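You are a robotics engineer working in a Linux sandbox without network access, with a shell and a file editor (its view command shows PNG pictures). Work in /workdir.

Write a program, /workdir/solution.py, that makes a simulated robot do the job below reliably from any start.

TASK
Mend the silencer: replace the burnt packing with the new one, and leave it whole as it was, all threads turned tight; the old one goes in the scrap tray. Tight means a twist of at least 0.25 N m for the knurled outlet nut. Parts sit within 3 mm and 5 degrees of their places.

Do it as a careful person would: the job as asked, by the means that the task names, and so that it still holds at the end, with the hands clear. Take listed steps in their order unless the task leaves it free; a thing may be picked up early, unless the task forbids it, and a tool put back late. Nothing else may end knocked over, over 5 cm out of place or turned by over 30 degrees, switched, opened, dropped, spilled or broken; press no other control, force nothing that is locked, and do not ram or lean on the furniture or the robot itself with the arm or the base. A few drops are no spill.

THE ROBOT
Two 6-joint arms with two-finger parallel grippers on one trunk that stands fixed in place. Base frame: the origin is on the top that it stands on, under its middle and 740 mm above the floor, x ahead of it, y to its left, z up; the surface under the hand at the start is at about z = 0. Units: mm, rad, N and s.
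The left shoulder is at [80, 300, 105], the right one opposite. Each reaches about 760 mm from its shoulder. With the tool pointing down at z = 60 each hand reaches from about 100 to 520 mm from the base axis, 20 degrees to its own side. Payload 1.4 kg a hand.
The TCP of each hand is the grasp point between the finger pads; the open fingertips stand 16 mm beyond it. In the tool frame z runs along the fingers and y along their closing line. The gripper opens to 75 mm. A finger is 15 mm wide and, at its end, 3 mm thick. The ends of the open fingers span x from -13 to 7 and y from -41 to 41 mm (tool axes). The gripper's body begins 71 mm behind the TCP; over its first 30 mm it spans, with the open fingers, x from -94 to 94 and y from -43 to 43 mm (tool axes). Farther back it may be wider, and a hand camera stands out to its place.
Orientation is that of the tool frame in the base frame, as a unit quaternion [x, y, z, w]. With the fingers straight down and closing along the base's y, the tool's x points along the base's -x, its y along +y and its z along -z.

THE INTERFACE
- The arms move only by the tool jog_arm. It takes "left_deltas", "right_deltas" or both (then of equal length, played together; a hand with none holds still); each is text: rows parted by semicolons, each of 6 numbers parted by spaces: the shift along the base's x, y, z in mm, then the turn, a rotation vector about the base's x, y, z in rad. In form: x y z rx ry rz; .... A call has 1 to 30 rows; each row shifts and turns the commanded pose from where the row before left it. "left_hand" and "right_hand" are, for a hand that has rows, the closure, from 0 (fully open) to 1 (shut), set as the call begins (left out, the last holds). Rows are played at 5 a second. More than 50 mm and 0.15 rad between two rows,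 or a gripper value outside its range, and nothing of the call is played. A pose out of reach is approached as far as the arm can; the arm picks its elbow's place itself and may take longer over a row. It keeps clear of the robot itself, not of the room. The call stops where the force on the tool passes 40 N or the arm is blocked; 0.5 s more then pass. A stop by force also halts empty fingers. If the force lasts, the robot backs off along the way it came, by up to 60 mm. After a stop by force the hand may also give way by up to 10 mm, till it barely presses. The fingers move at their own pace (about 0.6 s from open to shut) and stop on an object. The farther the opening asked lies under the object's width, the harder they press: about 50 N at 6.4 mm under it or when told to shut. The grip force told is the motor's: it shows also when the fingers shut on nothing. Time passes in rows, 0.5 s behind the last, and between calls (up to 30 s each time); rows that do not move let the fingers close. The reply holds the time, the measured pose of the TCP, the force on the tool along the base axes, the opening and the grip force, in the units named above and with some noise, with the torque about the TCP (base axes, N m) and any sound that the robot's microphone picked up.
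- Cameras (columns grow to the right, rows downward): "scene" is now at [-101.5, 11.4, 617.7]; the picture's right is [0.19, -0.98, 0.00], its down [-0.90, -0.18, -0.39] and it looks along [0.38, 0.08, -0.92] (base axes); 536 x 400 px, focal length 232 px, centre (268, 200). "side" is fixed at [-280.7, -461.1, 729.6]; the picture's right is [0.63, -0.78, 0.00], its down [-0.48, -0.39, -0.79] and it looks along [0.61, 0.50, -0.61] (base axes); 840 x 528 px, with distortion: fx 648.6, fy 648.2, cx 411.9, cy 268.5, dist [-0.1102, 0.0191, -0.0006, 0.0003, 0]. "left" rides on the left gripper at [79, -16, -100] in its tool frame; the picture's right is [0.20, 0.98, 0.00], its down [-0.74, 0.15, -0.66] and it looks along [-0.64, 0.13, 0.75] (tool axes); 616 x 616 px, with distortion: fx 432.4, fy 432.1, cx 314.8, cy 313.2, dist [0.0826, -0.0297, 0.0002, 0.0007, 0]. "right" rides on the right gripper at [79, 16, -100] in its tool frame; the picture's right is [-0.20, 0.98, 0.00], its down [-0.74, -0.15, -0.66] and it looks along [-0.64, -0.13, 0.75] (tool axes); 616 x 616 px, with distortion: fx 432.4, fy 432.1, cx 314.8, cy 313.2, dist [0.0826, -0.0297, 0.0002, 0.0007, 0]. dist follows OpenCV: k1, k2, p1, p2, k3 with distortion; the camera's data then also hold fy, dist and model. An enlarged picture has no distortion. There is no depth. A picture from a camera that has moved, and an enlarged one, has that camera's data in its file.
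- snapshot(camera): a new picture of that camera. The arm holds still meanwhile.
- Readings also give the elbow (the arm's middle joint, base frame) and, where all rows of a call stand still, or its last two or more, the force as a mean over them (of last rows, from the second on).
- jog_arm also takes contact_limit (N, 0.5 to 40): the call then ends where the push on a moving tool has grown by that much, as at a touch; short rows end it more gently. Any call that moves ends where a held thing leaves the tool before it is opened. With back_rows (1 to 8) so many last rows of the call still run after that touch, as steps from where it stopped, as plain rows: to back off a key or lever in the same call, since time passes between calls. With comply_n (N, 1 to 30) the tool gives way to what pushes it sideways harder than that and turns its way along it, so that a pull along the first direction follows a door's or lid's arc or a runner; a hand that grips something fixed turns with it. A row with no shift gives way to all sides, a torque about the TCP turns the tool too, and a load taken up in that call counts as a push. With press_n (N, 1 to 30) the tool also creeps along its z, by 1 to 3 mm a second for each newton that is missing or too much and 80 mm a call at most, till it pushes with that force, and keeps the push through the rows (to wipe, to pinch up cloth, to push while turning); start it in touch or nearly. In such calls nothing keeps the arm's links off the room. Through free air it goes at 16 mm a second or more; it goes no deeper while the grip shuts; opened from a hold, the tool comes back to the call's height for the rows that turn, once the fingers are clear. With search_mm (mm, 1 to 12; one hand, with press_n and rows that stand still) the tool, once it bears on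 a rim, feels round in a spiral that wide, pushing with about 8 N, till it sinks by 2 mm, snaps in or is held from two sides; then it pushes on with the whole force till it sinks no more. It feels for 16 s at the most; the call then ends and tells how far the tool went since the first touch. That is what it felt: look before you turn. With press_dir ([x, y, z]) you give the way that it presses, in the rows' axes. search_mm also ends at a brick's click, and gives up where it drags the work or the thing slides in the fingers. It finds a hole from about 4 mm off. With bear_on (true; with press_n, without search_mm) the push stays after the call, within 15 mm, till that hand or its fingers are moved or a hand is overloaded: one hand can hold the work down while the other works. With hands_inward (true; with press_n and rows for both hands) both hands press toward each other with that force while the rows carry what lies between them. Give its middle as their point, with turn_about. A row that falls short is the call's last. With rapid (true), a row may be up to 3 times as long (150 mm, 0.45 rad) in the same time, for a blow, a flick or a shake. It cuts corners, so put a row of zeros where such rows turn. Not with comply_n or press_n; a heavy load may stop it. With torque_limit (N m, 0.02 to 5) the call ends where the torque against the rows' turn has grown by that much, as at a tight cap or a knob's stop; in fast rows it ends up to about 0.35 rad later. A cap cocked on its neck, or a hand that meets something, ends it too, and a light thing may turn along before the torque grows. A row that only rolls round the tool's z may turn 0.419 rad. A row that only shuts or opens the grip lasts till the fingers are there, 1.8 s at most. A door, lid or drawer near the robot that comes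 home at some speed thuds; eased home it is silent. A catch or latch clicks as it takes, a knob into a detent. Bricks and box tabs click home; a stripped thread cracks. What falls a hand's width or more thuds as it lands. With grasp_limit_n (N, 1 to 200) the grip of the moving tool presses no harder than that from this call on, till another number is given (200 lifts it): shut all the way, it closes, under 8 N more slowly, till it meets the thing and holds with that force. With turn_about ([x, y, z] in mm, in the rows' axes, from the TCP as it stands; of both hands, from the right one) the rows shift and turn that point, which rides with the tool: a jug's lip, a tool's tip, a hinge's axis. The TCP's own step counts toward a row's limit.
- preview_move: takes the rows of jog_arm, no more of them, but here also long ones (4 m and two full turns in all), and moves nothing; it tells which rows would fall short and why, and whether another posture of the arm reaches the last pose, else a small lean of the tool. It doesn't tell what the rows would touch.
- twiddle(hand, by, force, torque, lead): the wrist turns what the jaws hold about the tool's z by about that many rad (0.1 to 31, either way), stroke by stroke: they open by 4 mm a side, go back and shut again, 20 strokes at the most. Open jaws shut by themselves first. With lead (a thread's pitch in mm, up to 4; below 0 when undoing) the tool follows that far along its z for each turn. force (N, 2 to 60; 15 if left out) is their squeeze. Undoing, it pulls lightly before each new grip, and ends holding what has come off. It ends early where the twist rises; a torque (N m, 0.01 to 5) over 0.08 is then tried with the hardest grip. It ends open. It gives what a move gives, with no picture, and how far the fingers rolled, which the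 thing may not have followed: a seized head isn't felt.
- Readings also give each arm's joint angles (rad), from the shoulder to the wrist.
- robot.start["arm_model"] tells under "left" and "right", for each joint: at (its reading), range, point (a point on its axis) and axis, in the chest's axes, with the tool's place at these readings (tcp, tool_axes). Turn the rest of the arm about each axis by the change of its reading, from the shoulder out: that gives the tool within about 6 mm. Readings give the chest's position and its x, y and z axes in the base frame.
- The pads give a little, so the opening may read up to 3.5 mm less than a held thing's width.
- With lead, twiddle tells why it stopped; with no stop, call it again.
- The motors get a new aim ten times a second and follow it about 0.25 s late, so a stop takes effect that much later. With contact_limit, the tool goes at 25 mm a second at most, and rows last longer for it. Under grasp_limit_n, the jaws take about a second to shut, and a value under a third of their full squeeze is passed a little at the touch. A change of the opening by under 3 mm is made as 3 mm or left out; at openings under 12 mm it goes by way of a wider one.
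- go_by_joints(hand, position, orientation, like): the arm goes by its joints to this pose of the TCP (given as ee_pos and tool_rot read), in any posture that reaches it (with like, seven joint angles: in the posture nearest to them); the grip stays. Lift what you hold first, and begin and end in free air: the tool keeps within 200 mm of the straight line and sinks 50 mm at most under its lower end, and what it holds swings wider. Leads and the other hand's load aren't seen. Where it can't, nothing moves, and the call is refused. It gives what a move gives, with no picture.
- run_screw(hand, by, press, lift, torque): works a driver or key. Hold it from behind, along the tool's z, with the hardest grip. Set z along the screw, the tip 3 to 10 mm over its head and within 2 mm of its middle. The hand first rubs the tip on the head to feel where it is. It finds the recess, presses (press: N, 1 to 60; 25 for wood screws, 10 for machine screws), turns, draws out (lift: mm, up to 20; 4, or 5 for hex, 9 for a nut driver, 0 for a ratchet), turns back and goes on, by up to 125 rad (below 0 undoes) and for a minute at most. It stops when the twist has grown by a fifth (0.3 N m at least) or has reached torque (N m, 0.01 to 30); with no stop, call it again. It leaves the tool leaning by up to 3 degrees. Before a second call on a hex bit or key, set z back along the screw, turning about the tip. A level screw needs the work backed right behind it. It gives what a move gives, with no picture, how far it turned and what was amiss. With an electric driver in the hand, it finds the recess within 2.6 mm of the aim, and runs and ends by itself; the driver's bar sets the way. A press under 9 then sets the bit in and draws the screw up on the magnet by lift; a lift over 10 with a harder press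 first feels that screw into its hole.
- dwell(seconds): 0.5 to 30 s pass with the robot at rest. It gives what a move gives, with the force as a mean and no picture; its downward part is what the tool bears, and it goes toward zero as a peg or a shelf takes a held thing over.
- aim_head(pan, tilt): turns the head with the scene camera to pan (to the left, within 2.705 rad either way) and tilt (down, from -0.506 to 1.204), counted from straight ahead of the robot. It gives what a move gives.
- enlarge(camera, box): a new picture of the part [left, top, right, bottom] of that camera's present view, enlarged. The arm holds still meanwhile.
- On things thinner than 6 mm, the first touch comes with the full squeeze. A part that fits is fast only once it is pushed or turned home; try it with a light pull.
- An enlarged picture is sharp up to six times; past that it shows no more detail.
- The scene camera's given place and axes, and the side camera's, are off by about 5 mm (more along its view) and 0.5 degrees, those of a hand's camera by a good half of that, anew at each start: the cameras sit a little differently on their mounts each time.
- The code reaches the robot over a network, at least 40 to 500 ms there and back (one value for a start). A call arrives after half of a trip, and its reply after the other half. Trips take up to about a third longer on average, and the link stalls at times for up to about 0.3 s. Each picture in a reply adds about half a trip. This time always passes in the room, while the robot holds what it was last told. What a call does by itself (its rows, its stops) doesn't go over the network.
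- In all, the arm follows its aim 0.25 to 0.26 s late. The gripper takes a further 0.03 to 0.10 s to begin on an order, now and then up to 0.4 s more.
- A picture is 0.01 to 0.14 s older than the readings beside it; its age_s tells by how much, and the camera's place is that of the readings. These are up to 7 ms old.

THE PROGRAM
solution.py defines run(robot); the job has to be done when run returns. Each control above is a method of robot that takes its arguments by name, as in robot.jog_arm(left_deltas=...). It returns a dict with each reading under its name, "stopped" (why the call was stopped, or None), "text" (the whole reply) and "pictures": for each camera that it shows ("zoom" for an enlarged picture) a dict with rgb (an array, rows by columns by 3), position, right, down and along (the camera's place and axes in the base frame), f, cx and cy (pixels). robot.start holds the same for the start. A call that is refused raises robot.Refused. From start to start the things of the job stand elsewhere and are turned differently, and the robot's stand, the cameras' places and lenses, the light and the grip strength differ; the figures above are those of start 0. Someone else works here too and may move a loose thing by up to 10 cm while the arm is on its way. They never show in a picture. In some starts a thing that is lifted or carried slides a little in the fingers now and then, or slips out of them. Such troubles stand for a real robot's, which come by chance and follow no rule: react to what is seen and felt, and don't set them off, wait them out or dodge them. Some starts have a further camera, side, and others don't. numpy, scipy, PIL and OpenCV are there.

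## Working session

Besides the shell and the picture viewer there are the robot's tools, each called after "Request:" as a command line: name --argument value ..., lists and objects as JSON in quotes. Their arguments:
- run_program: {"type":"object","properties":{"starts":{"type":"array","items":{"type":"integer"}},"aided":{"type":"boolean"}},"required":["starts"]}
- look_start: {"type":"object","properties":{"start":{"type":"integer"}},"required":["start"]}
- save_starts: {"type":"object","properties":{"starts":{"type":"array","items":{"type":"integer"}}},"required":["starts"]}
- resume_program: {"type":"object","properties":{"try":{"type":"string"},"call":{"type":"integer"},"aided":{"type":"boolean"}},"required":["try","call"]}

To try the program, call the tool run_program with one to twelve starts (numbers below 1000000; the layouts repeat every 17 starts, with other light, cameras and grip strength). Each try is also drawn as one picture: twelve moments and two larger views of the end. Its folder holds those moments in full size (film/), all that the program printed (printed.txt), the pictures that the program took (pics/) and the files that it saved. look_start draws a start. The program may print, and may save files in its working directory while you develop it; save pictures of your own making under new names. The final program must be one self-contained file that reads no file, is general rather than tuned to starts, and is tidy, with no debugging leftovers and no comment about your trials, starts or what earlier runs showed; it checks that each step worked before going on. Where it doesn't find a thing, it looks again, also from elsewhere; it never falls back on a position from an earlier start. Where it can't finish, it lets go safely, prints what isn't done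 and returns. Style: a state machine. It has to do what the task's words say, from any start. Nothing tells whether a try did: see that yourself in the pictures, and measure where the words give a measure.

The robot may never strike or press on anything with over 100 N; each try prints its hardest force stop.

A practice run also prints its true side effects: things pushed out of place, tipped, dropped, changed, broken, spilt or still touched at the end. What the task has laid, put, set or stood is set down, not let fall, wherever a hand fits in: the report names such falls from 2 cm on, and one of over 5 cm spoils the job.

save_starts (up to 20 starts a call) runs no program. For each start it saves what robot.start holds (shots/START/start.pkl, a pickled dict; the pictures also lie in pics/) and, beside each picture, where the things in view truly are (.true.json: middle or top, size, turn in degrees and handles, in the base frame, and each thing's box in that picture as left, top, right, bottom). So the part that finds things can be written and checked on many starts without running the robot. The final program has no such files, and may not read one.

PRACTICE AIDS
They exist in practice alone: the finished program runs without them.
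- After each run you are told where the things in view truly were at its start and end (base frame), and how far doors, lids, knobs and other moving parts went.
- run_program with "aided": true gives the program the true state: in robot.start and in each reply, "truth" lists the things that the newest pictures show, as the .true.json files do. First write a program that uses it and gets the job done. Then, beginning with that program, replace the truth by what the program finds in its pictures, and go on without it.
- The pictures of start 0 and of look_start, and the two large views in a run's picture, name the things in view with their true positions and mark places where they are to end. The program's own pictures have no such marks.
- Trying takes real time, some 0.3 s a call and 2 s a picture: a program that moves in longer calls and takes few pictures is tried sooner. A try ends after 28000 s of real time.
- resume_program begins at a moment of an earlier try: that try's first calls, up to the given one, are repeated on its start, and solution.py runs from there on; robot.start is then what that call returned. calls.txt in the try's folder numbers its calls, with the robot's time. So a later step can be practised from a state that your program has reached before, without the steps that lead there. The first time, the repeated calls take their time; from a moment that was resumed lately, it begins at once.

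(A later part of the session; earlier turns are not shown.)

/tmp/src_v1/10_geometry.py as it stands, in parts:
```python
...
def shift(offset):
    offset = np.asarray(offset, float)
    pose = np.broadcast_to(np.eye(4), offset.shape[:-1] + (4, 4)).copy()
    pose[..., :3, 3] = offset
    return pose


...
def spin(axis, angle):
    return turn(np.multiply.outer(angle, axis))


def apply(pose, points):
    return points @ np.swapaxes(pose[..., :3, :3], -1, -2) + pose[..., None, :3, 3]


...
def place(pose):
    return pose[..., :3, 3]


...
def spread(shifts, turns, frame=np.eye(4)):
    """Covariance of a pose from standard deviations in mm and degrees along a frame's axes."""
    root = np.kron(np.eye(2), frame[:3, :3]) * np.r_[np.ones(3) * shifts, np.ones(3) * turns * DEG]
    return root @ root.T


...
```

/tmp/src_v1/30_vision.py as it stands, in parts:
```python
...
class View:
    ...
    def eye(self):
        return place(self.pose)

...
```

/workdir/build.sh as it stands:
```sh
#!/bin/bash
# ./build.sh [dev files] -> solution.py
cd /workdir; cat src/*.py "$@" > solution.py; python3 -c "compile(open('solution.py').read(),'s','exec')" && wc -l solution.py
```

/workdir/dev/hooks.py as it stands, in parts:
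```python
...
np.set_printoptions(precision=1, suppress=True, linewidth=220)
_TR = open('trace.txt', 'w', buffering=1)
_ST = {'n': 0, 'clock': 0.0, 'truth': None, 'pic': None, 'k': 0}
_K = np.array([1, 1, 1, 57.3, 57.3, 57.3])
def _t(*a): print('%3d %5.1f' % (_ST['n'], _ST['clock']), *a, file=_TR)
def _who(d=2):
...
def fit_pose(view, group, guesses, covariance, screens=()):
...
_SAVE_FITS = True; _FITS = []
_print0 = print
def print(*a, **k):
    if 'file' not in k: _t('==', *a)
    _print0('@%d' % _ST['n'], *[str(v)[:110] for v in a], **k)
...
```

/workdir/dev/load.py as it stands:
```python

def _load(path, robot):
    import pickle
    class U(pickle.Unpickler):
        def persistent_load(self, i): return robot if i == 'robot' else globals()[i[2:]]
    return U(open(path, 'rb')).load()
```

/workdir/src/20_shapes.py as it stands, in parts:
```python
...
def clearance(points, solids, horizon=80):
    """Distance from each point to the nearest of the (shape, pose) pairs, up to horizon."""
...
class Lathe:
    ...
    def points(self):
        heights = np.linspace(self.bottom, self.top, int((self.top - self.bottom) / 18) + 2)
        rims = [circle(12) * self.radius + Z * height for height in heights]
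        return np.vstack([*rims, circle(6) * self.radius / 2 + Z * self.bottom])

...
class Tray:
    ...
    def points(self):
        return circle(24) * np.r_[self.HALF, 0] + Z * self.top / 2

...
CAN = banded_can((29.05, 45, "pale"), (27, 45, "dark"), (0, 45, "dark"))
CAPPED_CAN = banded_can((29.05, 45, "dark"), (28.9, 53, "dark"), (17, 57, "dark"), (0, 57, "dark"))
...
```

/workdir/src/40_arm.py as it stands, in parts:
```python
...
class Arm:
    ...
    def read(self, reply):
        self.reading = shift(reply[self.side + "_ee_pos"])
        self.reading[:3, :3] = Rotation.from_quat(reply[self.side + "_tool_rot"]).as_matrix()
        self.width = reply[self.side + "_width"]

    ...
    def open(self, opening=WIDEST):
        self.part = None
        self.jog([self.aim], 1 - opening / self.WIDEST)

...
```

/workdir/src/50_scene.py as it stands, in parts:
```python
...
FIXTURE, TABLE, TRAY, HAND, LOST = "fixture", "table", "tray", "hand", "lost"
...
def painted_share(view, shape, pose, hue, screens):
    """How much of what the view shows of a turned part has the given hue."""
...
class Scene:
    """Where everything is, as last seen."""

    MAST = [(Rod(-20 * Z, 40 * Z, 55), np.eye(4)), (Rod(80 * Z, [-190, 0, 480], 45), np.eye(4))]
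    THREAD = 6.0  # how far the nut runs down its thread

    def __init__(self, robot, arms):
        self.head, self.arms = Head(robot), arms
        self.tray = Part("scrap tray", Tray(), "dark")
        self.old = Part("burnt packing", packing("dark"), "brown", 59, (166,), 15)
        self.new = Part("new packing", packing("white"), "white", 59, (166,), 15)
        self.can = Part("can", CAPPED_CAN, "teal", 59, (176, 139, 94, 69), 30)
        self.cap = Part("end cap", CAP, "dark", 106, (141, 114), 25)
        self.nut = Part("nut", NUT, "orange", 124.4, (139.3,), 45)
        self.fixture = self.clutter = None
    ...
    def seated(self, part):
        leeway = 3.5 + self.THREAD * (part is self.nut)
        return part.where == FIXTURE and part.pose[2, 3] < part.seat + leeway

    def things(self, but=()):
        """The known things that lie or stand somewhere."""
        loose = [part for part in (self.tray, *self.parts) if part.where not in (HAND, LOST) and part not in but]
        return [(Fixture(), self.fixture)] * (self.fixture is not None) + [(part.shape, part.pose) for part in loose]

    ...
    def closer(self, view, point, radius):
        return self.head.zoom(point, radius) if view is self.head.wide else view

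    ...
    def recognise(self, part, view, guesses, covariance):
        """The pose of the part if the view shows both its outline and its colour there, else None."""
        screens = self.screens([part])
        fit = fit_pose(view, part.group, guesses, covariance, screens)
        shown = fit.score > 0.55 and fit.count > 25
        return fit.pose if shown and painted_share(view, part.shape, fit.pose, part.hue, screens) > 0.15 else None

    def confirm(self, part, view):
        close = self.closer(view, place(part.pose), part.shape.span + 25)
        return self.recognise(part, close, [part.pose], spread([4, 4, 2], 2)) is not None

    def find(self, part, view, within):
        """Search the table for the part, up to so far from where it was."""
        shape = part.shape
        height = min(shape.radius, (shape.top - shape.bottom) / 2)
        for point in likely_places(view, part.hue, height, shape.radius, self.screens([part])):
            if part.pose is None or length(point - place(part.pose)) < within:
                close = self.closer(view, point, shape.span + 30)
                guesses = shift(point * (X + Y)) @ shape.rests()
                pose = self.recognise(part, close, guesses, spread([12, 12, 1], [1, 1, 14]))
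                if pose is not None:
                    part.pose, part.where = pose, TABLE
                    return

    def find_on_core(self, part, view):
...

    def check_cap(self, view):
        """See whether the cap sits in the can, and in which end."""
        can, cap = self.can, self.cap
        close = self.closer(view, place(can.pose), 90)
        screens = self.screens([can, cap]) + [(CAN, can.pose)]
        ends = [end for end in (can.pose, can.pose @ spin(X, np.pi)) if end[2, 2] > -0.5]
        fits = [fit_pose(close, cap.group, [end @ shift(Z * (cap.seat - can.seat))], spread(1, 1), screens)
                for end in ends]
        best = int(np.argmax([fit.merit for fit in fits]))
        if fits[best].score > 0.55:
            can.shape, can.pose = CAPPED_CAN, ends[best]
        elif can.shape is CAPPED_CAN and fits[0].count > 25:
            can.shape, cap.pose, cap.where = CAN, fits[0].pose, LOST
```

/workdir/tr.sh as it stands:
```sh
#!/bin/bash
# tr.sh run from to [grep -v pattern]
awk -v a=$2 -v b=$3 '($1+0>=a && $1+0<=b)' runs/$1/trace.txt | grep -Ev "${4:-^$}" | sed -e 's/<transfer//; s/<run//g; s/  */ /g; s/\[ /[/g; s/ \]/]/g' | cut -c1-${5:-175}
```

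Request:
run_program --starts '[0,1,3,4,5,6,8,9,10,11]' --aided true

```text
start 0: the program ran to its end; ended at 21 s after 11 calls; force stops 0; side effects: none; picture: runs/020_start0/film.png
truly, at the start (base frame, mm): new packing middle [254.0, -203.0, 25.0], turned -119.0 degrees; silencer can middle [240.0, 0.0, 59.0], turned -90.0 degrees; silencer end cap middle [240.0, 0.0, 106.0], turned -90.0 degrees; knurled outlet nut middle [240.0, 0.0, 124.0], turned -90.0 degrees; scrap tray top [250.0, 260.0, 4.0], turned -90.0 degrees; leaflet middle [506.0, 165.0, 133.0], turned -99.0 degrees; scrap tray middle [250.0, 260.0, 18.0], turned -90.0 degrees; anti-seize tin middle [660.0, -580.0, 35.0], turned -67.0 degrees; spray can middle [660.0, 600.0, 105.0], turned -114.0 degrees
truly, at the end (base frame, mm): new packing middle [254.0, -203.0, 25.0], turned -119.0 degrees; silencer can middle [240.0, 0.0, 59.0], turned -90.0 degrees; silencer end cap middle [240.0, 0.0, 106.0], turned -90.0 degrees; knurled outlet nut middle [240.0, 0.0, 124.0], turned -90.0 degrees; scrap tray top [250.0, 260.0, 4.0], turned -90.0 degrees; scrap tray middle [250.0, 260.0, 18.0], turned -90.0 degrees; leaflet middle [506.0, 165.0, 133.0], turned -99.0 degrees
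ne.can] * scene.seated(scene.can)
           ~~~~~~~~~~~~^~~~~~~~~~~~~~~~~~~~~~~~~
TypeError: can't multiply sequence by non-int of type 'numpy.bool'

start 1: the program ran to its end; ended at 22 s after 11 calls; force stops 0; side effects: none; picture: runs/020_start1/film.png
truly, at the start (base frame, mm): new packing middle [155.0, -100.0, 25.0], turned 71.0 degrees; silencer can middle [290.0, -150.0, 59.0], turned -90.0 degrees; silencer end cap middle [290.0, -150.0, 106.0], turned -90.0 degrees; knurled outlet nut middle [290.0, -150.0, 124.0], turned -90.0 degrees; scrap tray top [300.0, 110.0, 4.0], turned -90.0 degrees; leaflet middle [551.0, 157.0, 133.0], turned -94.0 degrees; scrap tray middle [300.0, 110.0, 18.0], turned -90.0 degrees; spray can middle [710.0, 450.0, 105.0], turned -114.0 degrees
truly, at the end (base frame, mm): new packing middle [155.0, -100.0, 25.0], turned 71.0 degrees; silencer can middle [290.0, -150.0, 59.0], turned -90.0 degrees; silencer end cap middle [290.0, -150.0, 106.0], turned -90.0 degrees; knurled outlet nut middle [290.0, -150.0, 124.0], turned -90.0 degrees; scrap tray top [300.0, 110.0, 4.0], turned -90.0 degrees; scrap tray middle [300.0, 110.0, 18.0], turned -90.0 degrees; leaflet middle [551.0, 157.0, 133.0], turned -94.0 degrees
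ne.can] * scene.seated(scene.can)
           ~~~~~~~~~~~~^~~~~~~~~~~~~~~~~~~~~~~~~
TypeError: can't multiply sequence by non-int of type 'numpy.bool'

start 3: the program ran to its end; ended at 23 s after 11 calls; force stops 0; side effects: none; picture: runs/020_start3/film.png
truly, at the start (base frame, mm): new packing middle [275.0, -351.0, 25.0], turned 140.0 degrees; silencer can middle [240.0, -100.0, 59.0], turned -90.0 degrees; silencer end cap middle [240.0, -100.0, 106.0], turned -90.0 degrees; knurled outlet nut middle [240.0, -100.0, 124.0], turned -90.0 degrees; scrap tray top [250.0, 160.0, 4.0], turned -90.0 degrees; scrap tray middle [250.0, 160.0, 18.0], turned -90.0 degrees; leaflet middle [490.0, 77.0, 133.0], turned -98.0 degrees; spray can middle [660.0, 500.0, 105.0], turned -114.0 degrees
truly, at the end (base frame, mm): new packing middle [275.0, -351.0, 25.0], turned 140.0 degrees; silencer can middle [240.0, -100.0, 59.0], turned -90.0 degrees; silencer end cap middle [240.0, -100.0, 106.0], turned -90.0 degrees; knurled outlet nut middle [240.0, -100.0, 124.0], turned -90.0 degrees; scrap tray top [250.0, 160.0, 4.0], turned -90.0 degrees; scrap tray middle [250.0, 160.0, 18.0], turned -90.0 degrees; leaflet middle [490.0, 77.0, 133.0], turned -98.0 degrees
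ne.can] * scene.seated(scene.can)
           ~~~~~~~~~~~~^~~~~~~~~~~~~~~~~~~~~~~~~
TypeError: can't multiply sequence by non-int of type 'numpy.bool'

start 4: the program ran to its end; ended at 21 s after 11 calls; force stops 0; side effects: none; picture: runs/020_start4/film.png
truly, at the start (base frame, mm): new packing middle [98.0, -140.0, 25.0], turned -20.0 degrees; silencer can middle [290.0, -100.0, 59.0], turned -90.0 degrees; silencer end cap middle [290.0, -100.0, 106.0], turned -90.0 degrees; knurled outlet nut middle [290.0, -100.0, 124.0], turned -90.0 degrees; scrap tray top [300.0, 160.0, 4.0], turned -90.0 degrees; scrap tray middle [300.0, 160.0, 18.0], turned -90.0 degrees; leaflet middle [565.0, 17.0, 133.0], turned -72.0 degrees; spray can middle [710.0, 500.0, 105.0], turned -114.0 degrees
truly, at the end (base frame, mm): new packing middle [98.0, -140.0, 25.0], turned -20.0 degrees; silencer can middle [290.0, -100.0, 59.0], turned -90.0 degrees; silencer end cap middle [290.0, -100.0, 106.0], turned -90.0 degrees; knurled outlet nut middle [290.0, -100.0, 124.0], turned -90.0 degrees; scrap tray top [300.0, 160.0, 4.0], turned -90.0 degrees; leaflet middle [565.0, 17.0, 133.0], turned -72.0 degrees; scrap tray middle [300.0, 160.0, 18.0], turned -90.0 degrees
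ne.can] * scene.seated(scene.can)
           ~~~~~~~~~~~~^~~~~~~~~~~~~~~~~~~~~~~~~
TypeError: can't multiply sequence by non-int of type 'numpy.bool'

start 5: the program ran to its end; ended at 21 s after 11 calls; force stops 0; side effects: none; picture: runs/020_start5/film.png
truly, at the start (base frame, mm): new packing middle [164.0, -139.0, 25.0], turned 92.0 degrees; silencer can middle [290.0, -50.0, 59.0], turned -90.0 degrees; silencer end cap middle [290.0, -50.0, 106.0], turned -90.0 degrees; knurled outlet nut middle [290.0, -50.0, 124.0], turned -90.0 degrees; scrap tray top [300.0, 210.0, 4.0], turned -90.0 degrees; scrap tray middle [300.0, 210.0, 18.0], turned -90.0 degrees; leaflet middle [584.0, 66.0, 133.0], turned -96.0 degrees; spray can middle [710.0, 550.0, 105.0], turned -114.0 degrees
truly, at the end (base frame, mm): new packing middle [164.0, -139.0, 25.0], turned 92.0 degrees; silencer can middle [290.0, -50.0, 59.0], turned -90.0 degrees; silencer end cap middle [290.0, -50.0, 106.0], turned -90.0 degrees; knurled outlet nut middle [290.0, -50.0, 124.0], turned -90.0 degrees; scrap tray top [300.0, 210.0, 4.0], turned -90.0 degrees; scrap tray middle [300.0, 210.0, 18.0], turned -90.0 degrees; leaflet middle [584.0, 66.0, 133.0], turned -96.0 degrees
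ne.can] * scene.seated(scene.can)
           ~~~~~~~~~~~~^~~~~~~~~~~~~~~~~~~~~~~~~
TypeError: can't multiply sequence by non-int of type 'numpy.bool'

start 6: the program ran to its end; ended at 22 s after 11 calls; force stops 0; side effects: none; picture: runs/020_start6/film.png
truly, at the start (base frame, mm): new packing middle [328.0, -145.0, 25.0], turned -117.0 degrees; silencer can middle [290.0, 50.0, 59.0], turned -90.0 degrees; silencer end cap middle [290.0, 50.0, 106.0], turned -90.0 degrees; knurled outlet nut middle [290.0, 50.0, 124.0], turned -90.0 degrees; scrap tray top [300.0, 310.0, 4.0], turned -90.0 degrees; scrap tray middle [300.0, 310.0, 18.0], turned -90.0 degrees; leaflet middle [634.0, 276.0, 133.0], turned -102.0 degrees; anti-seize tin middle [710.0, -530.0, 35.0], turned -67.0 degrees
truly, at the end (base frame, mm): new packing middle [328.0, -145.0, 25.0], turned -117.0 degrees; silencer can middle [290.0, 50.0, 59.0], turned -90.0 degrees; silencer end cap middle [290.0, 50.0, 106.0], turned -90.0 degrees; knurled outlet nut middle [290.0, 50.0, 124.0], turned -90.0 degrees; scrap tray top [300.0, 310.0, 4.0], turned -90.0 degrees; scrap tray middle [300.0, 310.0, 18.0], turned -90.0 degrees; leaflet middle [634.0, 276.0, 133.0], turned -102.0 degrees
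ne.can] * scene.seated(scene.can)
           ~~~~~~~~~~~~^~~~~~~~~~~~~~~~~~~~~~~~~
TypeError: can't multiply sequence by non-int of type 'numpy.bool'

start 8: the program ran to its end; ended at 20 s after 11 calls; force stops 0; side effects: none; picture: runs/020_start8/film.png
truly, at the start (base frame, mm): new packing middle [251.0, -120.0, 25.0], turned 8.0 degrees; silencer can middle [290.0, 50.0, 59.0], turned -90.0 degrees; silencer end cap middle [290.0, 50.0, 106.0], turned -90.0 degrees; knurled outlet nut middle [290.0, 50.0, 124.0], turned -90.0 degrees; scrap tray top [300.0, 310.0, 4.0], turned -90.0 degrees; scrap tray middle [300.0, 310.0, 18.0], turned -90.0 degrees; leaflet middle [575.0, 235.0, 133.0], turned -104.0 degrees; anti-seize tin middle [710.0, -530.0, 35.0], turned -67.0 degrees
truly, at the end (base frame, mm): new packing middle [251.0, -120.0, 25.0], turned 8.0 degrees; silencer can middle [290.0, 50.0, 59.0], turned -90.0 degrees; silencer end cap middle [290.0, 50.0, 106.0], turned -90.0 degrees; knurled outlet nut middle [290.0, 50.0, 124.0], turned -90.0 degrees; scrap tray top [300.0, 310.0, 4.0], turned -90.0 degrees; scrap tray middle [300.0, 310.0, 18.0], turned -90.0 degrees; leaflet middle [575.0, 235.0, 133.0], turned -104.0 degrees
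ne.can] * scene.seated(scene.can)
           ~~~~~~~~~~~~^~~~~~~~~~~~~~~~~~~~~~~~~
TypeError: can't multiply sequence by non-int of type 'numpy.bool'

start 9: the program ran to its end; ended at 20 s after 11 calls; force stops 0; side effects: none; picture: runs/020_start9/film.png
truly, at the start (base frame, mm): new packing middle [149.0, -213.0, 25.0], turned 7.0 degrees; silencer can middle [290.0, -50.0, 59.0], turned -90.0 degrees; silencer end cap middle [290.0, -50.0, 106.0], turned -90.0 degrees; knurled outlet nut middle [290.0, -50.0, 124.0], turned -90.0 degrees; scrap tray top [300.0, 210.0, 4.0], turned -90.0 degrees; scrap tray middle [300.0, 210.0, 18.0], turned -90.0 degrees; leaflet middle [581.0, 194.0, 133.0], turned -87.0 degrees; spray can middle [710.0, 550.0, 105.0], turned -114.0 degrees
truly, at the end (base frame, mm): new packing middle [149.0, -213.0, 25.0], turned 7.0 degrees; silencer can middle [290.0, -50.0, 59.0], turned -90.0 degrees; silencer end cap middle [290.0, -50.0, 106.0], turned -90.0 degrees; knurled outlet nut middle [290.0, -50.0, 124.0], turned -90.0 degrees; scrap tray top [300.0, 210.0, 4.0], turned -90.0 degrees; scrap tray middle [300.0, 210.0, 18.0], turned -90.0 degrees; leaflet middle [581.0, 194.0, 133.0], turned -87.0 degrees
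ne.can] * scene.seated(scene.can)
           ~~~~~~~~~~~~^~~~~~~~~~~~~~~~~~~~~~~~~
TypeError: can't multiply sequence by non-int of type 'numpy.bool'

start 10: the program ran to its end; ended at 21 s after 11 calls; force stops 0; side effects: none; picture: runs/020_start10/film.png
truly, at the start (base frame, mm): new packing middle [215.0, 27.0, 25.0], turned -2.0 degrees; silencer can middle [290.0, 0.0, 59.0], turned -90.0 degrees; silencer end cap middle [290.0, 0.0, 106.0], turned -90.0 degrees; knurled outlet nut middle [290.0, 0.0, 124.0], turned -90.0 degrees; scrap tray top [300.0, 260.0, 4.0], turned -90.0 degrees; scrap tray middle [300.0, 260.0, 18.0], turned -90.0 degrees; leaflet middle [592.0, 109.0, 133.0], turned -78.0 degrees; anti-seize tin middle [710.0, -580.0, 35.0], turned -67.0 degrees; spray can middle [710.0, 600.0, 105.0], turned -114.0 degrees
truly, at the end (base frame, mm): new packing middle [215.0, 27.0, 25.0], turned -2.0 degrees; silencer can middle [290.0, 0.0, 59.0], turned -90.0 degrees; silencer end cap middle [290.0, 0.0, 106.0], turned -90.0 degrees; knurled outlet nut middle [290.0, 0.0, 124.0], turned -90.0 degrees; scrap tray top [300.0, 260.0, 4.0], turned -90.0 degrees; scrap tray middle [300.0, 260.0, 18.0], turned -90.0 degrees; leaflet middle [592.0, 109.0, 133.0], turned -78.0 degrees
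ne.can] * scene.seated(scene.can)
           ~~~~~~~~~~~~^~~~~~~~~~~~~~~~~~~~~~~~~
TypeError: can't multiply sequence by non-int of type 'numpy.bool'

start 11: the program ran to its end; ended at 23 s after 11 calls; force stops 0; side effects: none; picture: runs/020_start11/film.png
truly, at the start (base frame, mm): new packing middle [31.0, -109.0, 25.0], turned 69.0 degrees; silencer can middle [240.0, 0.0, 59.0], turned -90.0 degrees; silencer end cap middle [240.0, 0.0, 106.0], turned -90.0 degrees; knurled outlet nut middle [240.0, 0.0, 124.0], turned -90.0 degrees; scrap tray top [250.0, 260.0, 4.0], turned -90.0 degrees; leaflet middle [571.0, 217.0, 133.0], turned -99.0 degrees; scrap tray middle [250.0, 260.0, 18.0], turned -90.0 degrees; anti-seize tin middle [660.0, -580.0, 35.0], turned -67.0 degrees; spray can middle [660.0, 600.0, 105.0], turned -114.0 degrees
truly, at the end (base frame, mm): new packing middle [31.0, -109.0, 25.0], turned 69.0 degrees; silencer can middle [240.0, 0.0, 59.0], turned -90.0 degrees; silencer end cap middle [240.0, 0.0, 106.0], turned -90.0 degrees; knurled outlet nut middle [240.0, 0.0, 124.0], turned -90.0 degrees; scrap tray top [250.0, 260.0, 4.0], turned -90.0 degrees; scrap tray middle [250.0, 260.0, 18.0], turned -90.0 degrees; leaflet middle [571.0, 217.0, 133.0], turned -99.0 degrees
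ne.can] * scene.seated(scene.can)
           ~~~~~~~~~~~~^~~~~~~~~~~~~~~~~~~~~~~~~
TypeError: can't multiply sequence by non-int of type 'numpy.bool'
```

```bash
cd /workdir && sed -i 's/return part.where == FIXTURE and part.pose\[2, 3\] < part.seat + leeway/return part.where == FIXTURE and bool(part.pose[2, 3] < part.seat + leeway)/' src/50_scene.py && grep -n '\] \* ' src/*.py | grep -v np\\. | cut -c1-170; ./build.sh dev/hooks.py
```

```text
src/10_geometry.py:89:    return nudged(poses[index], steps[index] * (where - index)[:, None])
src/10_geometry.py:123:        wrist = points[5] + axes[5] * ((points[4] - points[5]) @ axes[5])
src/10_geometry.py:124:        self.foot = points[0] * (X + Y)
src/20_shapes.py:57:        return length(points - self.start - share[:, None] * self.way) - self.radius
src/20_shapes.py:67:        self.normals = unit(self.faces[:, ::-1] * [1, -1])
src/20_shapes.py:129:            cosine = (corner[0] + normal[1] / normal[0] * (corner[1] - eye[2])) / max(away, 1e-6)
src/30_vision.py:79:        normal = self.tangent[:, ::-1] * [1, -1]
src/30_vision.py:87:        return (change * self.hue[:, None]).sum(-1) + leeway[:, None] * length(change)
src/30_vision.py:96:        across = self.normal[:, None] * stride
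src/30_vision.py:108:        at = self.pixels[:, None] + self.normal[:, None] * line[:, None]
src/30_vision.py:109:        colours = sum(self.view.colours(at + self.tangent[:, None] * s) for s in (-1.5, 0, 1.5)) / 3
src/40_arm.py:133:            if length(miss[:3] * [1, 1, 0.6]) < tolerance and length(miss[3:]) < 0.6 * tolerance * DEG:
src/40_arm.py:140:        self.jog([self.aim] * 2, 1.0, grasp_limit_n=force)
src/50_scene.py:184:        return [(Fixture(), self.fixture)] * (self.fixture is not None) + [(part.shape, part.pose) for part in loose]
src/70_hands.py:67:            firm = [scene.can] * scene.seated(scene.can)
src/80_job.py:128:        self.planner.shunned += [hands.stance] * (hands.stance is not None)
src/80_job.py:190:        undone += ["the burnt packing is not in the scrap tray"] * (scene.old.where != TRAY)
src/80_job.py:191:        return undone + ["the nut has not been tightened"] * (not self.tight)
1845 solution.py
```

Request:
run_program --starts '[0]' --aided true

```text
start 0: the program ran to its end; ended at 473 s after 290 calls; force stops 0; side effects: none; picture: runs/021_start0/film.png
truly, at the start (base frame, mm): new packing middle [254.0, -203.0, 25.0], turned -119.0 degrees; silencer can middle [240.0, 0.0, 59.0], turned -90.0 degrees; silencer end cap middle [240.0, 0.0, 106.0], turned -90.0 degrees; knurled outlet nut middle [240.0, 0.0, 124.0], turned -90.0 degrees; scrap tray top [250.0, 260.0, 4.0], turned -90.0 degrees; leaflet middle [506.0, 165.0, 133.0], turned -99.0 degrees; scrap tray middle [250.0, 260.0, 18.0], turned -90.0 degrees; anti-seize tin middle [660.0, -580.0, 35.0], turned -67.0 degrees; spray can middle [660.0, 600.0, 105.0], turned -114.0 degrees
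truly, at the end (base frame, mm): new packing middle [241.0, 1.0, 59.0], turned -129.0 degrees; silencer can middle [383.0, -385.0, 45.0], turned -168.0 degrees; silencer end cap middle [383.0, -385.0, 92.0], turned 157.0 degrees; knurled outlet nut middle [318.0, 458.0, 9.0], turned 26.0 degrees; burnt packing middle [255.0, 260.0, 39.0], turned -4.0 degrees; scrap tray top [250.0, 260.0, 4.0], turned -90.0 degrees; scrap tray middle [250.0, 260.0, 18.0], turned -90.0 degrees
@266 Setback: no clear way for the right arm.
@267 Setback: no clear way for the right arm.
@268 Setback: no clear way for the right arm.
@269 Setback: no clear way for the right arm.
@270 Setback: no clear way for the right arm.
@271 Setback: no clear way for the right arm.
@272 Setback: no clear way for the right arm.
@273 Setback: no clear way for the right arm.
@274 Setback: no clear way for the right arm.
@275 Setback: no clear way for the right arm.
@276 Setback: no clear way for the right arm.
@277 Setback: no clear way for the right arm.
@278 Setback: no clear way for the right arm.
@279 Setback: the can cannot be put down the way it is held.
@280 Setback: the can cannot be put down the way it is held.
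@281 Setback: the can cannot be put down the way it is held.
@282 Setback: the can cannot be put down the way it is held.
@283 Setback: the can cannot be put down the way it is held.
@284 Setback: the can cannot be put down the way it is held.
@285 Setback: the can cannot be put down the way it is held.
@286 Setback: the can cannot be put down the way it is held.
@290 Not done: the can is not in its place; the end cap is not in its place; the nut is not in its place; the nut h
```

```bash
cd /workdir && grep "==" runs/021_start0/trace.txt | head -50 | cut -c1-170; ./tr.sh 021_start0 250 267 "fit Fix" 200
```

```text
@1   1   1.4 == survey  None 
@8   8   7.9 == choose  None [('bur', 'fix'), ('new', 'tab'), ('can', 'fix'), ('nut', 'fix')]
@8   8   7.9 == unscrew_nut nut table 
@92  92 218.2 == deliver nut table 
@102 102 234.7 == survey nut table 
@108 108 237.4 == choose nut table [('bur', 'fix'), ('new', 'tab'), ('can', 'fix'), ('nut', 'tab')]
@108 108 237.4 == pick_up can table 
@123 123 261.4 == deliver can table 
@132 132 276.6 == survey can table 
@169 169 314.5 == choose can table [('bur', 'fix'), ('new', 'tab'), ('can', 'tab'), ('end', 'tab'), ('nut', 'tab')]
@169 169 314.5 == pick_up burnt packing tray 
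@186 186 337.4 == deliver burnt packing tray 
@197 197 353.9 == survey burnt packing tray 
@206 206 357.2 == choose burnt packing tray [('bur', 'tra'), ('new', 'tab'), ('can', 'tab'), ('end', 'tab'), ('nut', 'tab')]
@206 206 357.2 == pick_up new packing fixture 
@224 224 384.6 == deliver new packing fixture 
@242 242 413.9 == survey new packing fixture 
@250 250 419.9 == choose new packing fixture [('bur', 'tra'), ('new', 'fix'), ('can', 'tab'), ('end', 'tab'), ('nut', 'tab')]
@250 250 419.9 == pick_up can fixture 
@266 266 439.2 == deliver can fixture 
@266 266 439.2 == Setback: no clear way for the right arm.
@266 266 439.2 == recover can fixture 
@267 267 440.5 == deliver can fixture 
@267 267 440.5 == Setback: no clear way for the right arm.
@267 267 440.5 == recover can fixture 
@268 268 441.4 == deliver can fixture 
@268 268 441.4 == Setback: no clear way for the right arm.
@268 268 441.4 == recover can table 
@269 269 442.5 == deliver can table 
@269 269 442.5 == Setback: no clear way for the right arm.
@269 269 442.5 == recover can table 
@270 270 443.5 == deliver can table 
@270 270 443.5 == Setback: no clear way for the right arm.
@270 270 443.5 == recover can table 
@271 271 444.5 == deliver can table 
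@271 271 444.5 == Setback: no clear way for the right arm.
@271 271 444.5 == recover can table 
@272 272 445.5 == deliver can table 
@272 272 445.5 == Setback: no clear way for the right arm.
@272 272 445.5 == recover can table 
@273 273 446.6 == deliver can table 
@273 273 446.6 == Setback: no clear way for the right arm.
@273 273 446.6 == recover can table 
@274 274 447.6 == deliver can table 
@274 274 447.6 == Setback: no clear way for the right arm.
@274 274 447.6 == recover can table 
@275 275 448.6 == deliver can table 
@275 275 448.6 == Setback: no clear way for the right arm.
@275 275 448.6 == recover can table 
@276 276 449.6 == deliver can table 
```

View /workdir/runs/021_start0/film.png

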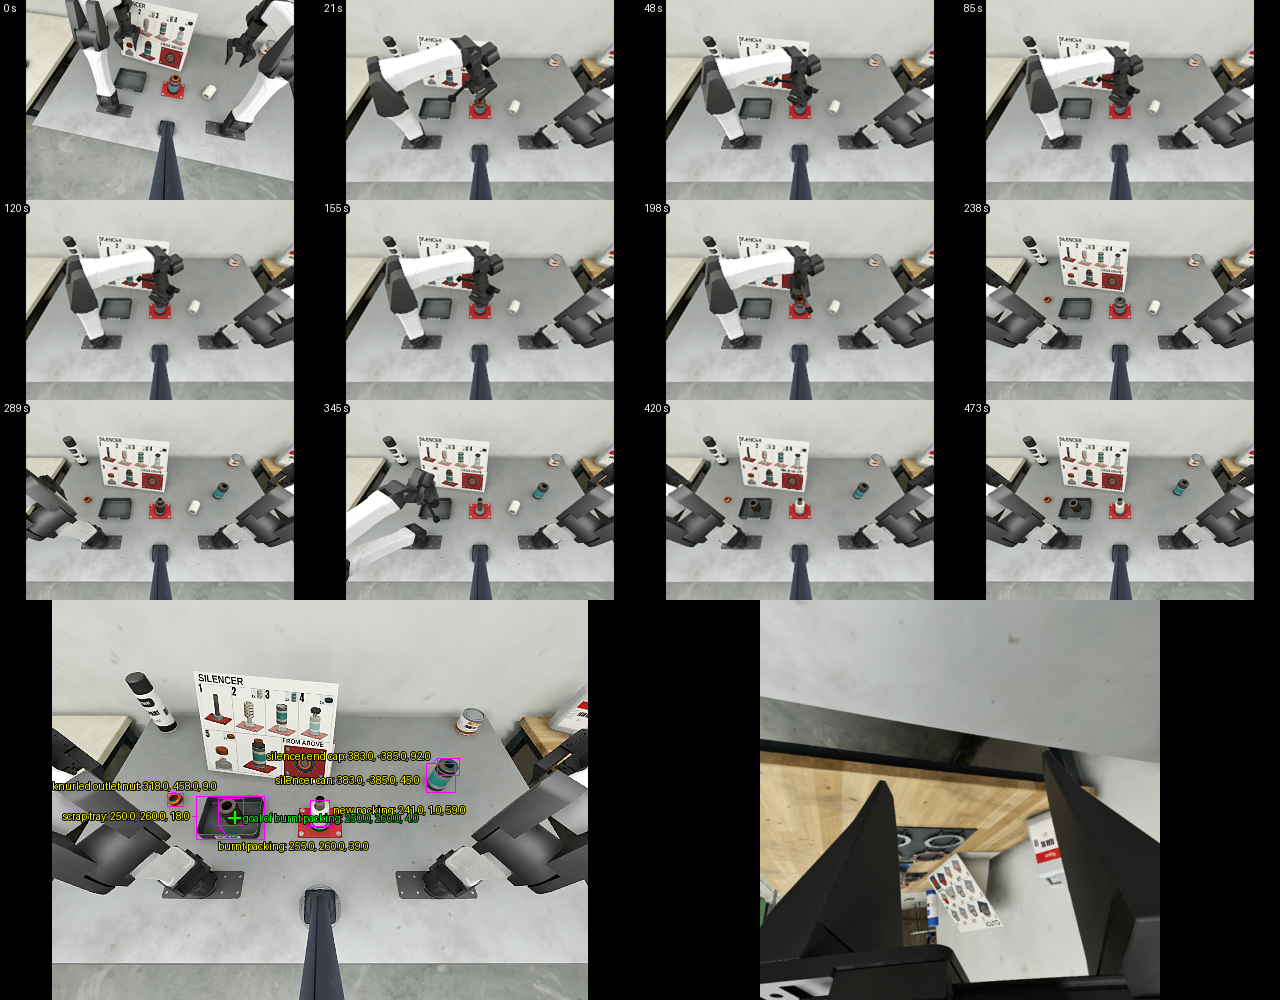

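```bash
cd /workdir && sed -i 's/_t(.==., \*a)/_t("==", *a)/' dev/hooks.py; sed -i 's/^@[0-9]* //' runs/021_start0/trace.txt; ./tr.sh 021_start0 100 169 "fit Fix|share" 190 | head -90
```

```text
100 233.4 l open<let_go<put n1 d [0. 0. 0.] c0.22 p [305.3 452.9 17.2] lag [-1.6 1.7 -2.9 0.5 0.4 -0.1] F [0.6 0.4 1.2] Tz 0.03 w 58.7 
101 234.7 l back_off<let_go<put n3 d [-5.3 -2.5 29.6] p [298.8 450.4 41.6] lag [-0.2 1.6 2.2 0.7 0.1 -0.] F [-1.3 -3.1 -2.5] Tz 0.06 w 58.9 
102 234.7 fit nut sight<let_go<put s0.78 n80 at [305.6 458.3 5.9] tilt 0.3 d [-1.4 1.5 -1.1 0.3 0.3 0.] nut[318, 458, 9]/0
102 234.7 == survey nut table 
103 237.4 l travel<rest<survey n9 d [-127.1 36.6 185.1] p [178.1 485.9 227.3] lag [-0.7 0.7 -0.4 -0.1 -0.1 0.5] F [-0.3 -0.2 -2.2] Tz 0.01 w 58.9 
105 237.4 fit Tra recognise<confirm<keep_track s0.94 n64 at [243.9 261.1 -1.1] tilt 0.5 d [0.3 0.3 -0.6 0. -0.2 -0.1] tray[250, 260, 18]/0
106 237.4 fit new recognise<confirm<keep_track s0.70 n114 at [246.9 -203.3 24.1] tilt 90.5 d [0.7 -0.4 -1.1 -0.1 -0.2 0.] new[254, -203, 25]/90
107 237.4 fit nut recognise<confirm<keep_track s0.80 n80 at [310.4 458.5 8.] tilt 0.8 d [4.8 0.1 2.1 0.5 -0.4 -0.] nut[318, 458, 9]/0
108 237.4 fit cap check_cap<update<survey s0.97 n40 at [232.4 -0.5 106.3] tilt 0.6 d [0.1 -0.6 0.3 -0. -0.6 0.] cap[240, -1, 106]/0
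108 237.4 == choose nut table [('bur', 'fix'), ('new', 'tab'), ('can', 'fix'), ('nut', 'tab')]
108 237.4 == pick_up can table 
110 240.4 r open<reach_for<pick_up n1 d [0. 0. 0.] c0.00 p [179.3 -485.2 230.3] lag [-0.3 -0.1 -0.3 -0. -0.2 -0.] F [-0.4 -0.4 0.3] Tz -0.01 w 75.0 
111 245.9 r travel<reach_for<pick_up n24 d [22.7 436. -86.5] p [202. -54.7 142.4] lag [-1. 0.8 -1. 0.1 -0.2 0.4] F [0.5 3.8 1.6] Tz -0.06 w 75.0 
112 245.9 fit can sight<reach_for<pick_up s0.89 n164 at [232.3 0. 59.] tilt 0.0 d [-0. -0.1 0. 0. 0. 0.] can[240, 0, 59]/0 cap[240, -1, 106]/0
113 247.8 r reach<reach_for<pick_up n2 d [5.6 9.2 -2.8] p [202.1 -47.9 137.6] lag [1.1 -0.1 -1.5 0. -0.1 0.2] F [0. -1.6 1.9] Tz 0.00 w 75.0 
114 247.8 fit can sight<reach_for<pick_up s0.89 n150 at [232.6 -0.2 58.8] tilt 0.2 d [0.3 -0.2 -0.2 -0.1 0.1 -0.] can[240, 0, 59]/0 cap[240, -1, 106]/0
115 250.2 r reach<reach_for<pick_up n6 d [19.7 29. -35.1] p [221. -18.5 102.2] lag [0.9 -0.3 -1.4 -0.1 0.1 -0.1] F [0.6 -0.5 2.2] Tz 0.05 w 75.0 
116 250.2 fit can sight<reach_for<pick_up s0.90 n161 at [232. -0. 59.] tilt 0.0 d [-0.6 0.2 0.2 0.1 -0.1 -0.] can[240, 0, 59]/0 cap[240, -1, 106]/0
117 252.2 r reach<reach_for<pick_up n4 d [9.6 19.4 -22.6] p [232.3 -0.3 79.7] lag [0.1 0.8 -0.8 0.1 0.1 -0.2] F [0. 0. 0.6] Tz 0.00 w 75.0 
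118 253.8 r shut<close_on<pick_up n2 d [0. 0. 0.] c1.00 {'grasp_limit_n': 30} p [231.7 0.2 79.2] lag [0.7 0.3 -0.3 0.1 -0.1 0.1] F [0.1 0.2 0.] Tz 0.00 w 57.0 
119 255.0 r reach<lift<pick_up n3 d [-0. -0. 14.1] p [230.6 -0.5 87.] lag [1.8 1. 6. 0.7 -0.5 -0.1] F [0.3 0.1 -3.1] Tz 0.02 w 57.0 
120 256.1 r reach<lift<pick_up n2 d [1.1 0.7 6.3] p [230.6 -0.6 91.6] lag [2.9 1.8 7.7 1.3 -0.7 -0.2] F [2.9 2.4 -1.] Tz 0.05 w 56.9 
121 256.1 fit can measure_grip<look<lift s0.84 n159 at [231.6 -1.1 71.4] tilt 0.3 d [0.3 0.9 1.2 0.3 -0.3 0.] can[240, -2, 71]/0 cap[240, -1, 118]/0
122 261.4 r reach<lift<pick_up n21 d [-0.4 1.1 116.6] p [231.4 -2. 205.9] lag [2.7 5. 9.4 2. -1. 0.] F [0.2 -0.9 -3.5] Tz 0.01 w 56.9 
123 261.4 fit can measure_grip<look<lift s0.83 n160 at [232.2 -2.1 185.5] tilt 0.1 d [0.2 0.3 -0.1 0.5 -0.1 -0.] can[239, -2, 186]/0 cap[239, -1, 233]/0
123 261.4 == deliver can table 
124 268.3 r travel<put<deliver n29 d [117.5 -385.9 -108.] p [335.2 -375.6 101.] lag [6.3 -1.1 7.2 -0.5 -2. 0.1] F [0.7 0.8 -0.4] Tz -0.03 w 56.9 
125 268.3 fit can measure_grip<look<put s0.84 n160 at [336.3 -375.3 80.8] tilt 2.3 d [-0. -0. -0. -0. 0.1 0.] can[349, -372, 83]/3 cap[350, -374, 130]/3
126 270.6 r reach<steer<set_down n7 d [3.4 -4.1 -28.7] p [337.9 -378.9 72.8] lag [6.9 -2. 6.7 -0.6 -2.3 0.3] F [0.4 -0.2 -1.2] Tz -0.01 w 56.9 
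127 270.6 fit can measure_grip<look<steer s0.84 n160 at [339.6 -379.2 52.7] tilt 0.2 d [0. 0. 0. 0. -0. -0.] can[352, -376, 55]/1 cap[352, -377, 102]/1
128 273.0 r sink<set_down<put n7 d [0.1 0. -11.1] p [339.3 -379.2 63.5] lag [5.5 -1.7 4.8 -0.5 -1.7 0.1] F [-0.4 -0.5 -1.4] Tz -0.01 w 56.9 
129 273.0 fit can measure_grip<look<sink s0.84 n160 at [341. -379.3 43.6] tilt 0.2 d [-0.1 0. 0. 0. 0.1 0.] can[354, -376, 46]/1 cap[354, -377, 93]/1
130 274.4 r open<let_go<put n1 d [0. 0. 0.] c0.00 p [342.9 -380.3 66.2] lag [2. -0.6 2. -0.3 -0.6 0.] F [0.7 -0.6 0.6] Tz 0.02 w 74.9 
131 276.6 r back_off<let_go<put n8 d [-54.4 19.5 56.2] p [291.3 -361.2 122.3] lag [-0. 0. 2.3 0.1 -0. -0.] F [-1.6 -0.8 -2.1] Tz 0.07 w 74.9 
132 276.6 fit can sight<let_go<put s0.78 n153 at [342.4 -379.6 43.] tilt 1.2 d [1.4 -0.3 -0.6 -0.8 1.2 -0.] can[354, -376, 45]/0 cap[355, -376, 92]/0
132 276.6 == survey can table 
133 279.5 r travel<rest<survey n9 d [-111.3 -130.9 104.5] p [181.8 -487. 231.5] lag [-0.9 1. 0.4 0. -0.1 0.2] F [0.1 2. -2.4] Tz -0.01 w 74.9 
135 279.5 fit Tra recognise<confirm<keep_track s0.95 n64 at [243.9 261. -1.] tilt 0.4 d [0.3 0.3 -0.6 0.1 -0.2 -0.] tray[250, 260, 18]/0
136 279.5 fit new recognise<confirm<keep_track s0.70 n114 at [246.9 -203.3 24.1] tilt 90.5 d [0.7 -0.4 -1. -0.1 -0.3 0.] new[254, -203, 25]/90
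137 279.5 fit can recognise<confirm<keep_track s0.77 n183 at [346.8 -375.9 44.1] tilt 0.2 d [4.4 3.7 1.1 0.9 -0.9 -0.] can[354, -376, 45]/0 cap[355, -376, 92]/0
138 279.5 fit nut recognise<confirm<keep_track s0.80 n80 at [310.4 458.5 7.9] tilt 0.8 d [4.9 0.1 2. 0.5 -0.4 -0.] nut[318, 458, 9]/0
139 279.5 fit cap check_cap<update<survey s0.07 n40 at [343.6 -378.9 90.3] tilt 1.3 d [0.4 0. 0.3 0. 0.1 -0.] cap[355, -376, 92]/0
140 279.5 fit cap recognise<find<keep_track s0.35 n60 at [536.9 -732. 29.2] tilt 89.8 d cap[355, -376, 92]/0
141 279.5 fit cap recognise<find<keep_track s0.72 n25 at [402.6 -418.6 28.6] tilt 89.9 d cap[355, -376, 92]/0
142 279.5 fit cap recognise<find<keep_track s0.34 n62 at [623.7 604.7 28.8] tilt 89.9 d cap[355, -376, 92]/0
143 279.5 fit cap recognise<find<keep_track s0.48 n62 at [551.6 706.3 28.7] tilt 90.1 d cap[355, -376, 92]/0
144 279.5 fit cap recognise<find<keep_track s0.26 n50 at [283.1 314.4 29.1] tilt 90.1 d cap[355, -376, 92]/0
145 288.7 l travel<views<survey n4 d [-0.1 -36.4 -47.3] p [175.7 451.7 182.5] lag [1. -1.4 -0.5 -0.1 -0. -0.1] F [-1.4 -2.1 -3.8] Tz 0.04 w 58.9 
147 288.7 fit Tra recognise<confirm<keep_track s0.92 n64 at [243.9 261. -1.] tilt 0.4 d [0.3 0.2 -0.5 0.1 -0.1 -0.1] tray[250, 260, 18]/0
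148 288.7 fit new recognise<confirm<keep_track s0.71 n114 at [246.9 -203.3 24.1] tilt 90.6 d [0.7 -0.4 -1.1 -0.1 -0.3 0.] new[254, -203, 25]/90
149 288.7 fit can recognise<confirm<keep_track s0.66 n202 at [347. -376. 43.8] tilt 0.2 d [4.6 3.6 0.8 0.9 -0.9 -0.] can[354, -376, 45]/0 cap[355, -376, 92]/0
150 288.7 fit nut recognise<confirm<keep_track s0.80 n80 at [310.4 458.4 8.] tilt 0.8 d [4.8 0. 2.1 0.5 -0.5 -0.] nut[318, 458, 9]/0
151 288.7 fit cap check_cap<update<survey s0.07 n40 at [343.3 -379.2 90.3] tilt 1.2 d [0.1 -0.2 0.2 -0.1 -0. 0.] cap[355, -376, 92]/0
152 288.7 fit cap recognise<find<keep_track s0.37 n60 at [536.8 -732. 29.2] tilt 89.9 d cap[355, -376, 92]/0
153 288.7 fit cap recognise<find<keep_track s0.72 n25 at [402.6 -418.6 28.6] tilt 89.9 d cap[355, -376, 92]/0
154 288.7 fit cap recognise<find<keep_track s0.33 n49 at [623.6 604.4 28.8] tilt 90.3 d cap[355, -376, 92]/0
155 288.7 fit cap recognise<find<keep_track s0.47 n62 at [551.6 706.3 28.7] tilt 90.1 d cap[355, -376, 92]/0
156 288.7 fit cap recognise<find<keep_track s0.26 n50 at [282.5 314.4 29.1] tilt 90.2 d cap[355, -376, 92]/0
157 288.7 fit Tra recognise<confirm<keep_track s0.00 n0 at [243.6 260.7 -0.5] tilt 0.5 d [0. 0. 0. 0. 0. 0.] tray[250, 260, 18]/0
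157 288.7 fit new recognise<confirm<keep_track s0.00 n0 at [246.3 -202.9 25.2] tilt 90.2 d [0. 0. 0. 0. 0. 0.] new[254, -203, 25]/90
157 288.7 fit can recognise<confirm<keep_track s0.00 n0 at [342.4 -379.6 43.] tilt 1.2 d [0. 0. 0. 0. 0. 0.] can[354, -376, 45]/0 cap[355, -376, 92]/0
157 288.7 fit nut recognise<confirm<keep_track s0.00 n0 at [305.6 458.3 5.9] tilt 0.3 d [0. 0. 0. 0. 0. 0.] nut[318, 458, 9]/0
157 288.7 fit cap check_cap<update<survey s0.00 n0 at [343.2 -378.9 90.] tilt 1.2 d [0. 0. 0. 0. 0. 0.] cap[355, -376, 92]/0
157 288.7 fit cap recognise<find<keep_track s0.00 n0 at [640. 592. 10.] tilt 0.0 d cap[355, -376, 92]/0
158 303.1 l travel<views<survey n19 d [36. -285.2 -0.] p [204.6 179.7 183.2] lag [-0.8 -0.6 -1. 0.1 0.1 -0.1] F [0.2 -0.9 0.9] Tz -0.03 w 58.9 
160 303.1 fit Tra recognise<confirm<keep_track s0.88 n60 at [244.6 259.7 -1.5] tilt 3.0 d [1. -1. -1.1 -2.3 -1.1 -0.6] tray[250, 260, 18]/0
161 303.1 fit new recognise<confirm<keep_track s0.70 n114 at [246.9 -203.3 24.1] tilt 90.6 d [0.7 -0.4 -1.1 -0.2 -0.3 0.] new[254, -203, 25]/90
162 303.1 fit can recognise<confirm<keep_track s0.66 n202 at [347.2 -376.1 43.6] tilt 0.2 d [4.8 3.4 0.6 0.9 -0.9 -0.] can[354, -376, 45]/0 cap[355, -376, 92]/0
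163 303.1 fit nut recognise<confirm<keep_track s0.74 n80 at [310.4 458.5 7.9] tilt 0.8 d [4.9 0.2 2. 0.5 -0.4 -0.] nut[318, 458, 9]/0
164 303.1 fit cap check_cap<update<survey s0.07 n40 at [343.5 -379. 90.2] tilt 1.3 d [0.3 -0. 0.2 0. 0.1 -0.] cap[355, -376, 92]/0
165 303.1 fit cap recognise<find<keep_track s0.37 n60 at [536.8 -731.9 29.3] tilt 89.6 d cap[355, -376, 92]/0
166 303.1 fit cap recognise<find<keep_track s0.68 n25 at [402.6 -418.5 28.5] tilt 89.9 d cap[355, -376, 92]/0
167 303.1 fit cap recognise<find<keep_track s0.28 n47 at [187.3 198.6 28.8] tilt 90.0 d cap[355, -376, 92]/0
168 303.1 fit cap recognise<find<keep_track s0.58 n38 at [331.7 -363.6 29.] tilt 90.0 d cap[355, -376, 92]/0
169 314.5 l travel<rest<survey n20 d [-35.9 321.6 47.3] p [177.1 485.9 227.2] lag [0.3 0.7 -0.2 0.2 -0.1 0.2] F [1.5 2.9 2.4] Tz 0.04 w 58.9 
169 314.5 == choose can table [('bur', 'fix'), ('new', 'tab'), ('can', 'tab'), ('end', 'tab'), ('nut', 'tab')]
169 314.5 == pick_up burnt packing tray 
```

```bash
cd /workdir && python3 - <<'E'
import re
p='src/50_scene.py'; s=open(p).read()
s=s.replace('''        fit = fit_pose(view, part.group, guesses, covariance, screens)
        shown = fit.score > 0.55 and fit.count > 25
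        return fit.pose if shown and painted_share(view, part.shape, fit.pose, part.hue, screens) > 0.15 else None

    def confirm(self, part, view):
        close = self.closer(view, place(part.pose), part.shape.span + 25)
        return self.recognise(part, close, [part.pose], spread([4, 4, 2], 2)) is not None
''','''        fit = fit_pose(view, part.group, guesses, covariance, screens)
        shown = fit.merit > 0.47 and painted_share(view, part.shape, fit.pose, part.hue, screens) > 0.15
        return fit.pose if shown else None

    def confirm(self, part, view):
        close = self.closer(view, place(part.pose), part.shape.span + 25)
        return self.recognise(part, close, [part.pose], self.DOUBT) is not None
''')
s=s.replace('''    THREAD = 6.0  # how far the nut runs down its thread
''','''    THREAD = 6.0  # how far the nut runs down its thread
    DOUBT = spread([4, 4, 2], 2)  # how far two cameras may differ on where a thing is
''')
s=s.replace('''                if pose is not None:
                    part.pose, part.where = pose, TABLE
                    return
''','''                if pose is not None and clearance(apply(pose, shape.points()), self.things([part])).min() > -6:
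                    part.pose, part.where = pose, TABLE
                    return
''')
a=s.index("    def check_cap")
s=s[:a]+'''    def check_cap(self, view):
        """See whether the cap sits in the can, and in which end."""
        can, cap = self.can, self.cap
        close = self.closer(view, place(can.pose), 90)
        seen = self.recognise(can, close, [can.pose], self.DOUBT)
        if seen is None:
            return
        screens = self.screens([can, cap]) + [(CAN, seen)]
        flips = [flip for flip in (np.eye(4), spin(X, np.pi)) if (seen @ flip)[2, 2] > -0.5]
        fits = [fit_pose(close, cap.group, [seen @ flip @ shift(Z * (cap.seat - can.seat))], spread(1, 1), screens)
                for flip in flips]
        best = int(np.argmax([fit.merit for fit in fits]))
        if fits[best].score > 0.55:
            can.shape, can.pose = CAPPED_CAN, can.pose @ flips[best]
        elif can.shape is CAPPED_CAN and fits[0].count > 25:
            can.shape, cap.pose, cap.where = CAN, fits[0].pose, LOST
'''
open(p,'w').write(s)
p='dev/hooks.py'; s=open(p).read()
s=s.replace("def _t(*a): print(","def _t(*a): _print0(").replace("_TR = open(","_print0 = print\n_TR = open(",1).replace("_print0 = print\ndef print","def print")
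open(p,'w').write(s)
E
grep -n "_print0" dev/hooks.py | head; ./build.sh dev/hooks.py
```

```text
6:_print0 = print
10:def _t(*a): _print0('%3d %5.1f' % (_ST['n'], _ST['clock']), *a, file=_TR)
49:    _print0('@%d' % _ST['n'], *[str(v)[:110] for v in a], **k)
73:        _t(traceback.format_exc()); _print0(traceback.format_exc()[-150:]); _dump('crash')
1847 solution.py
```

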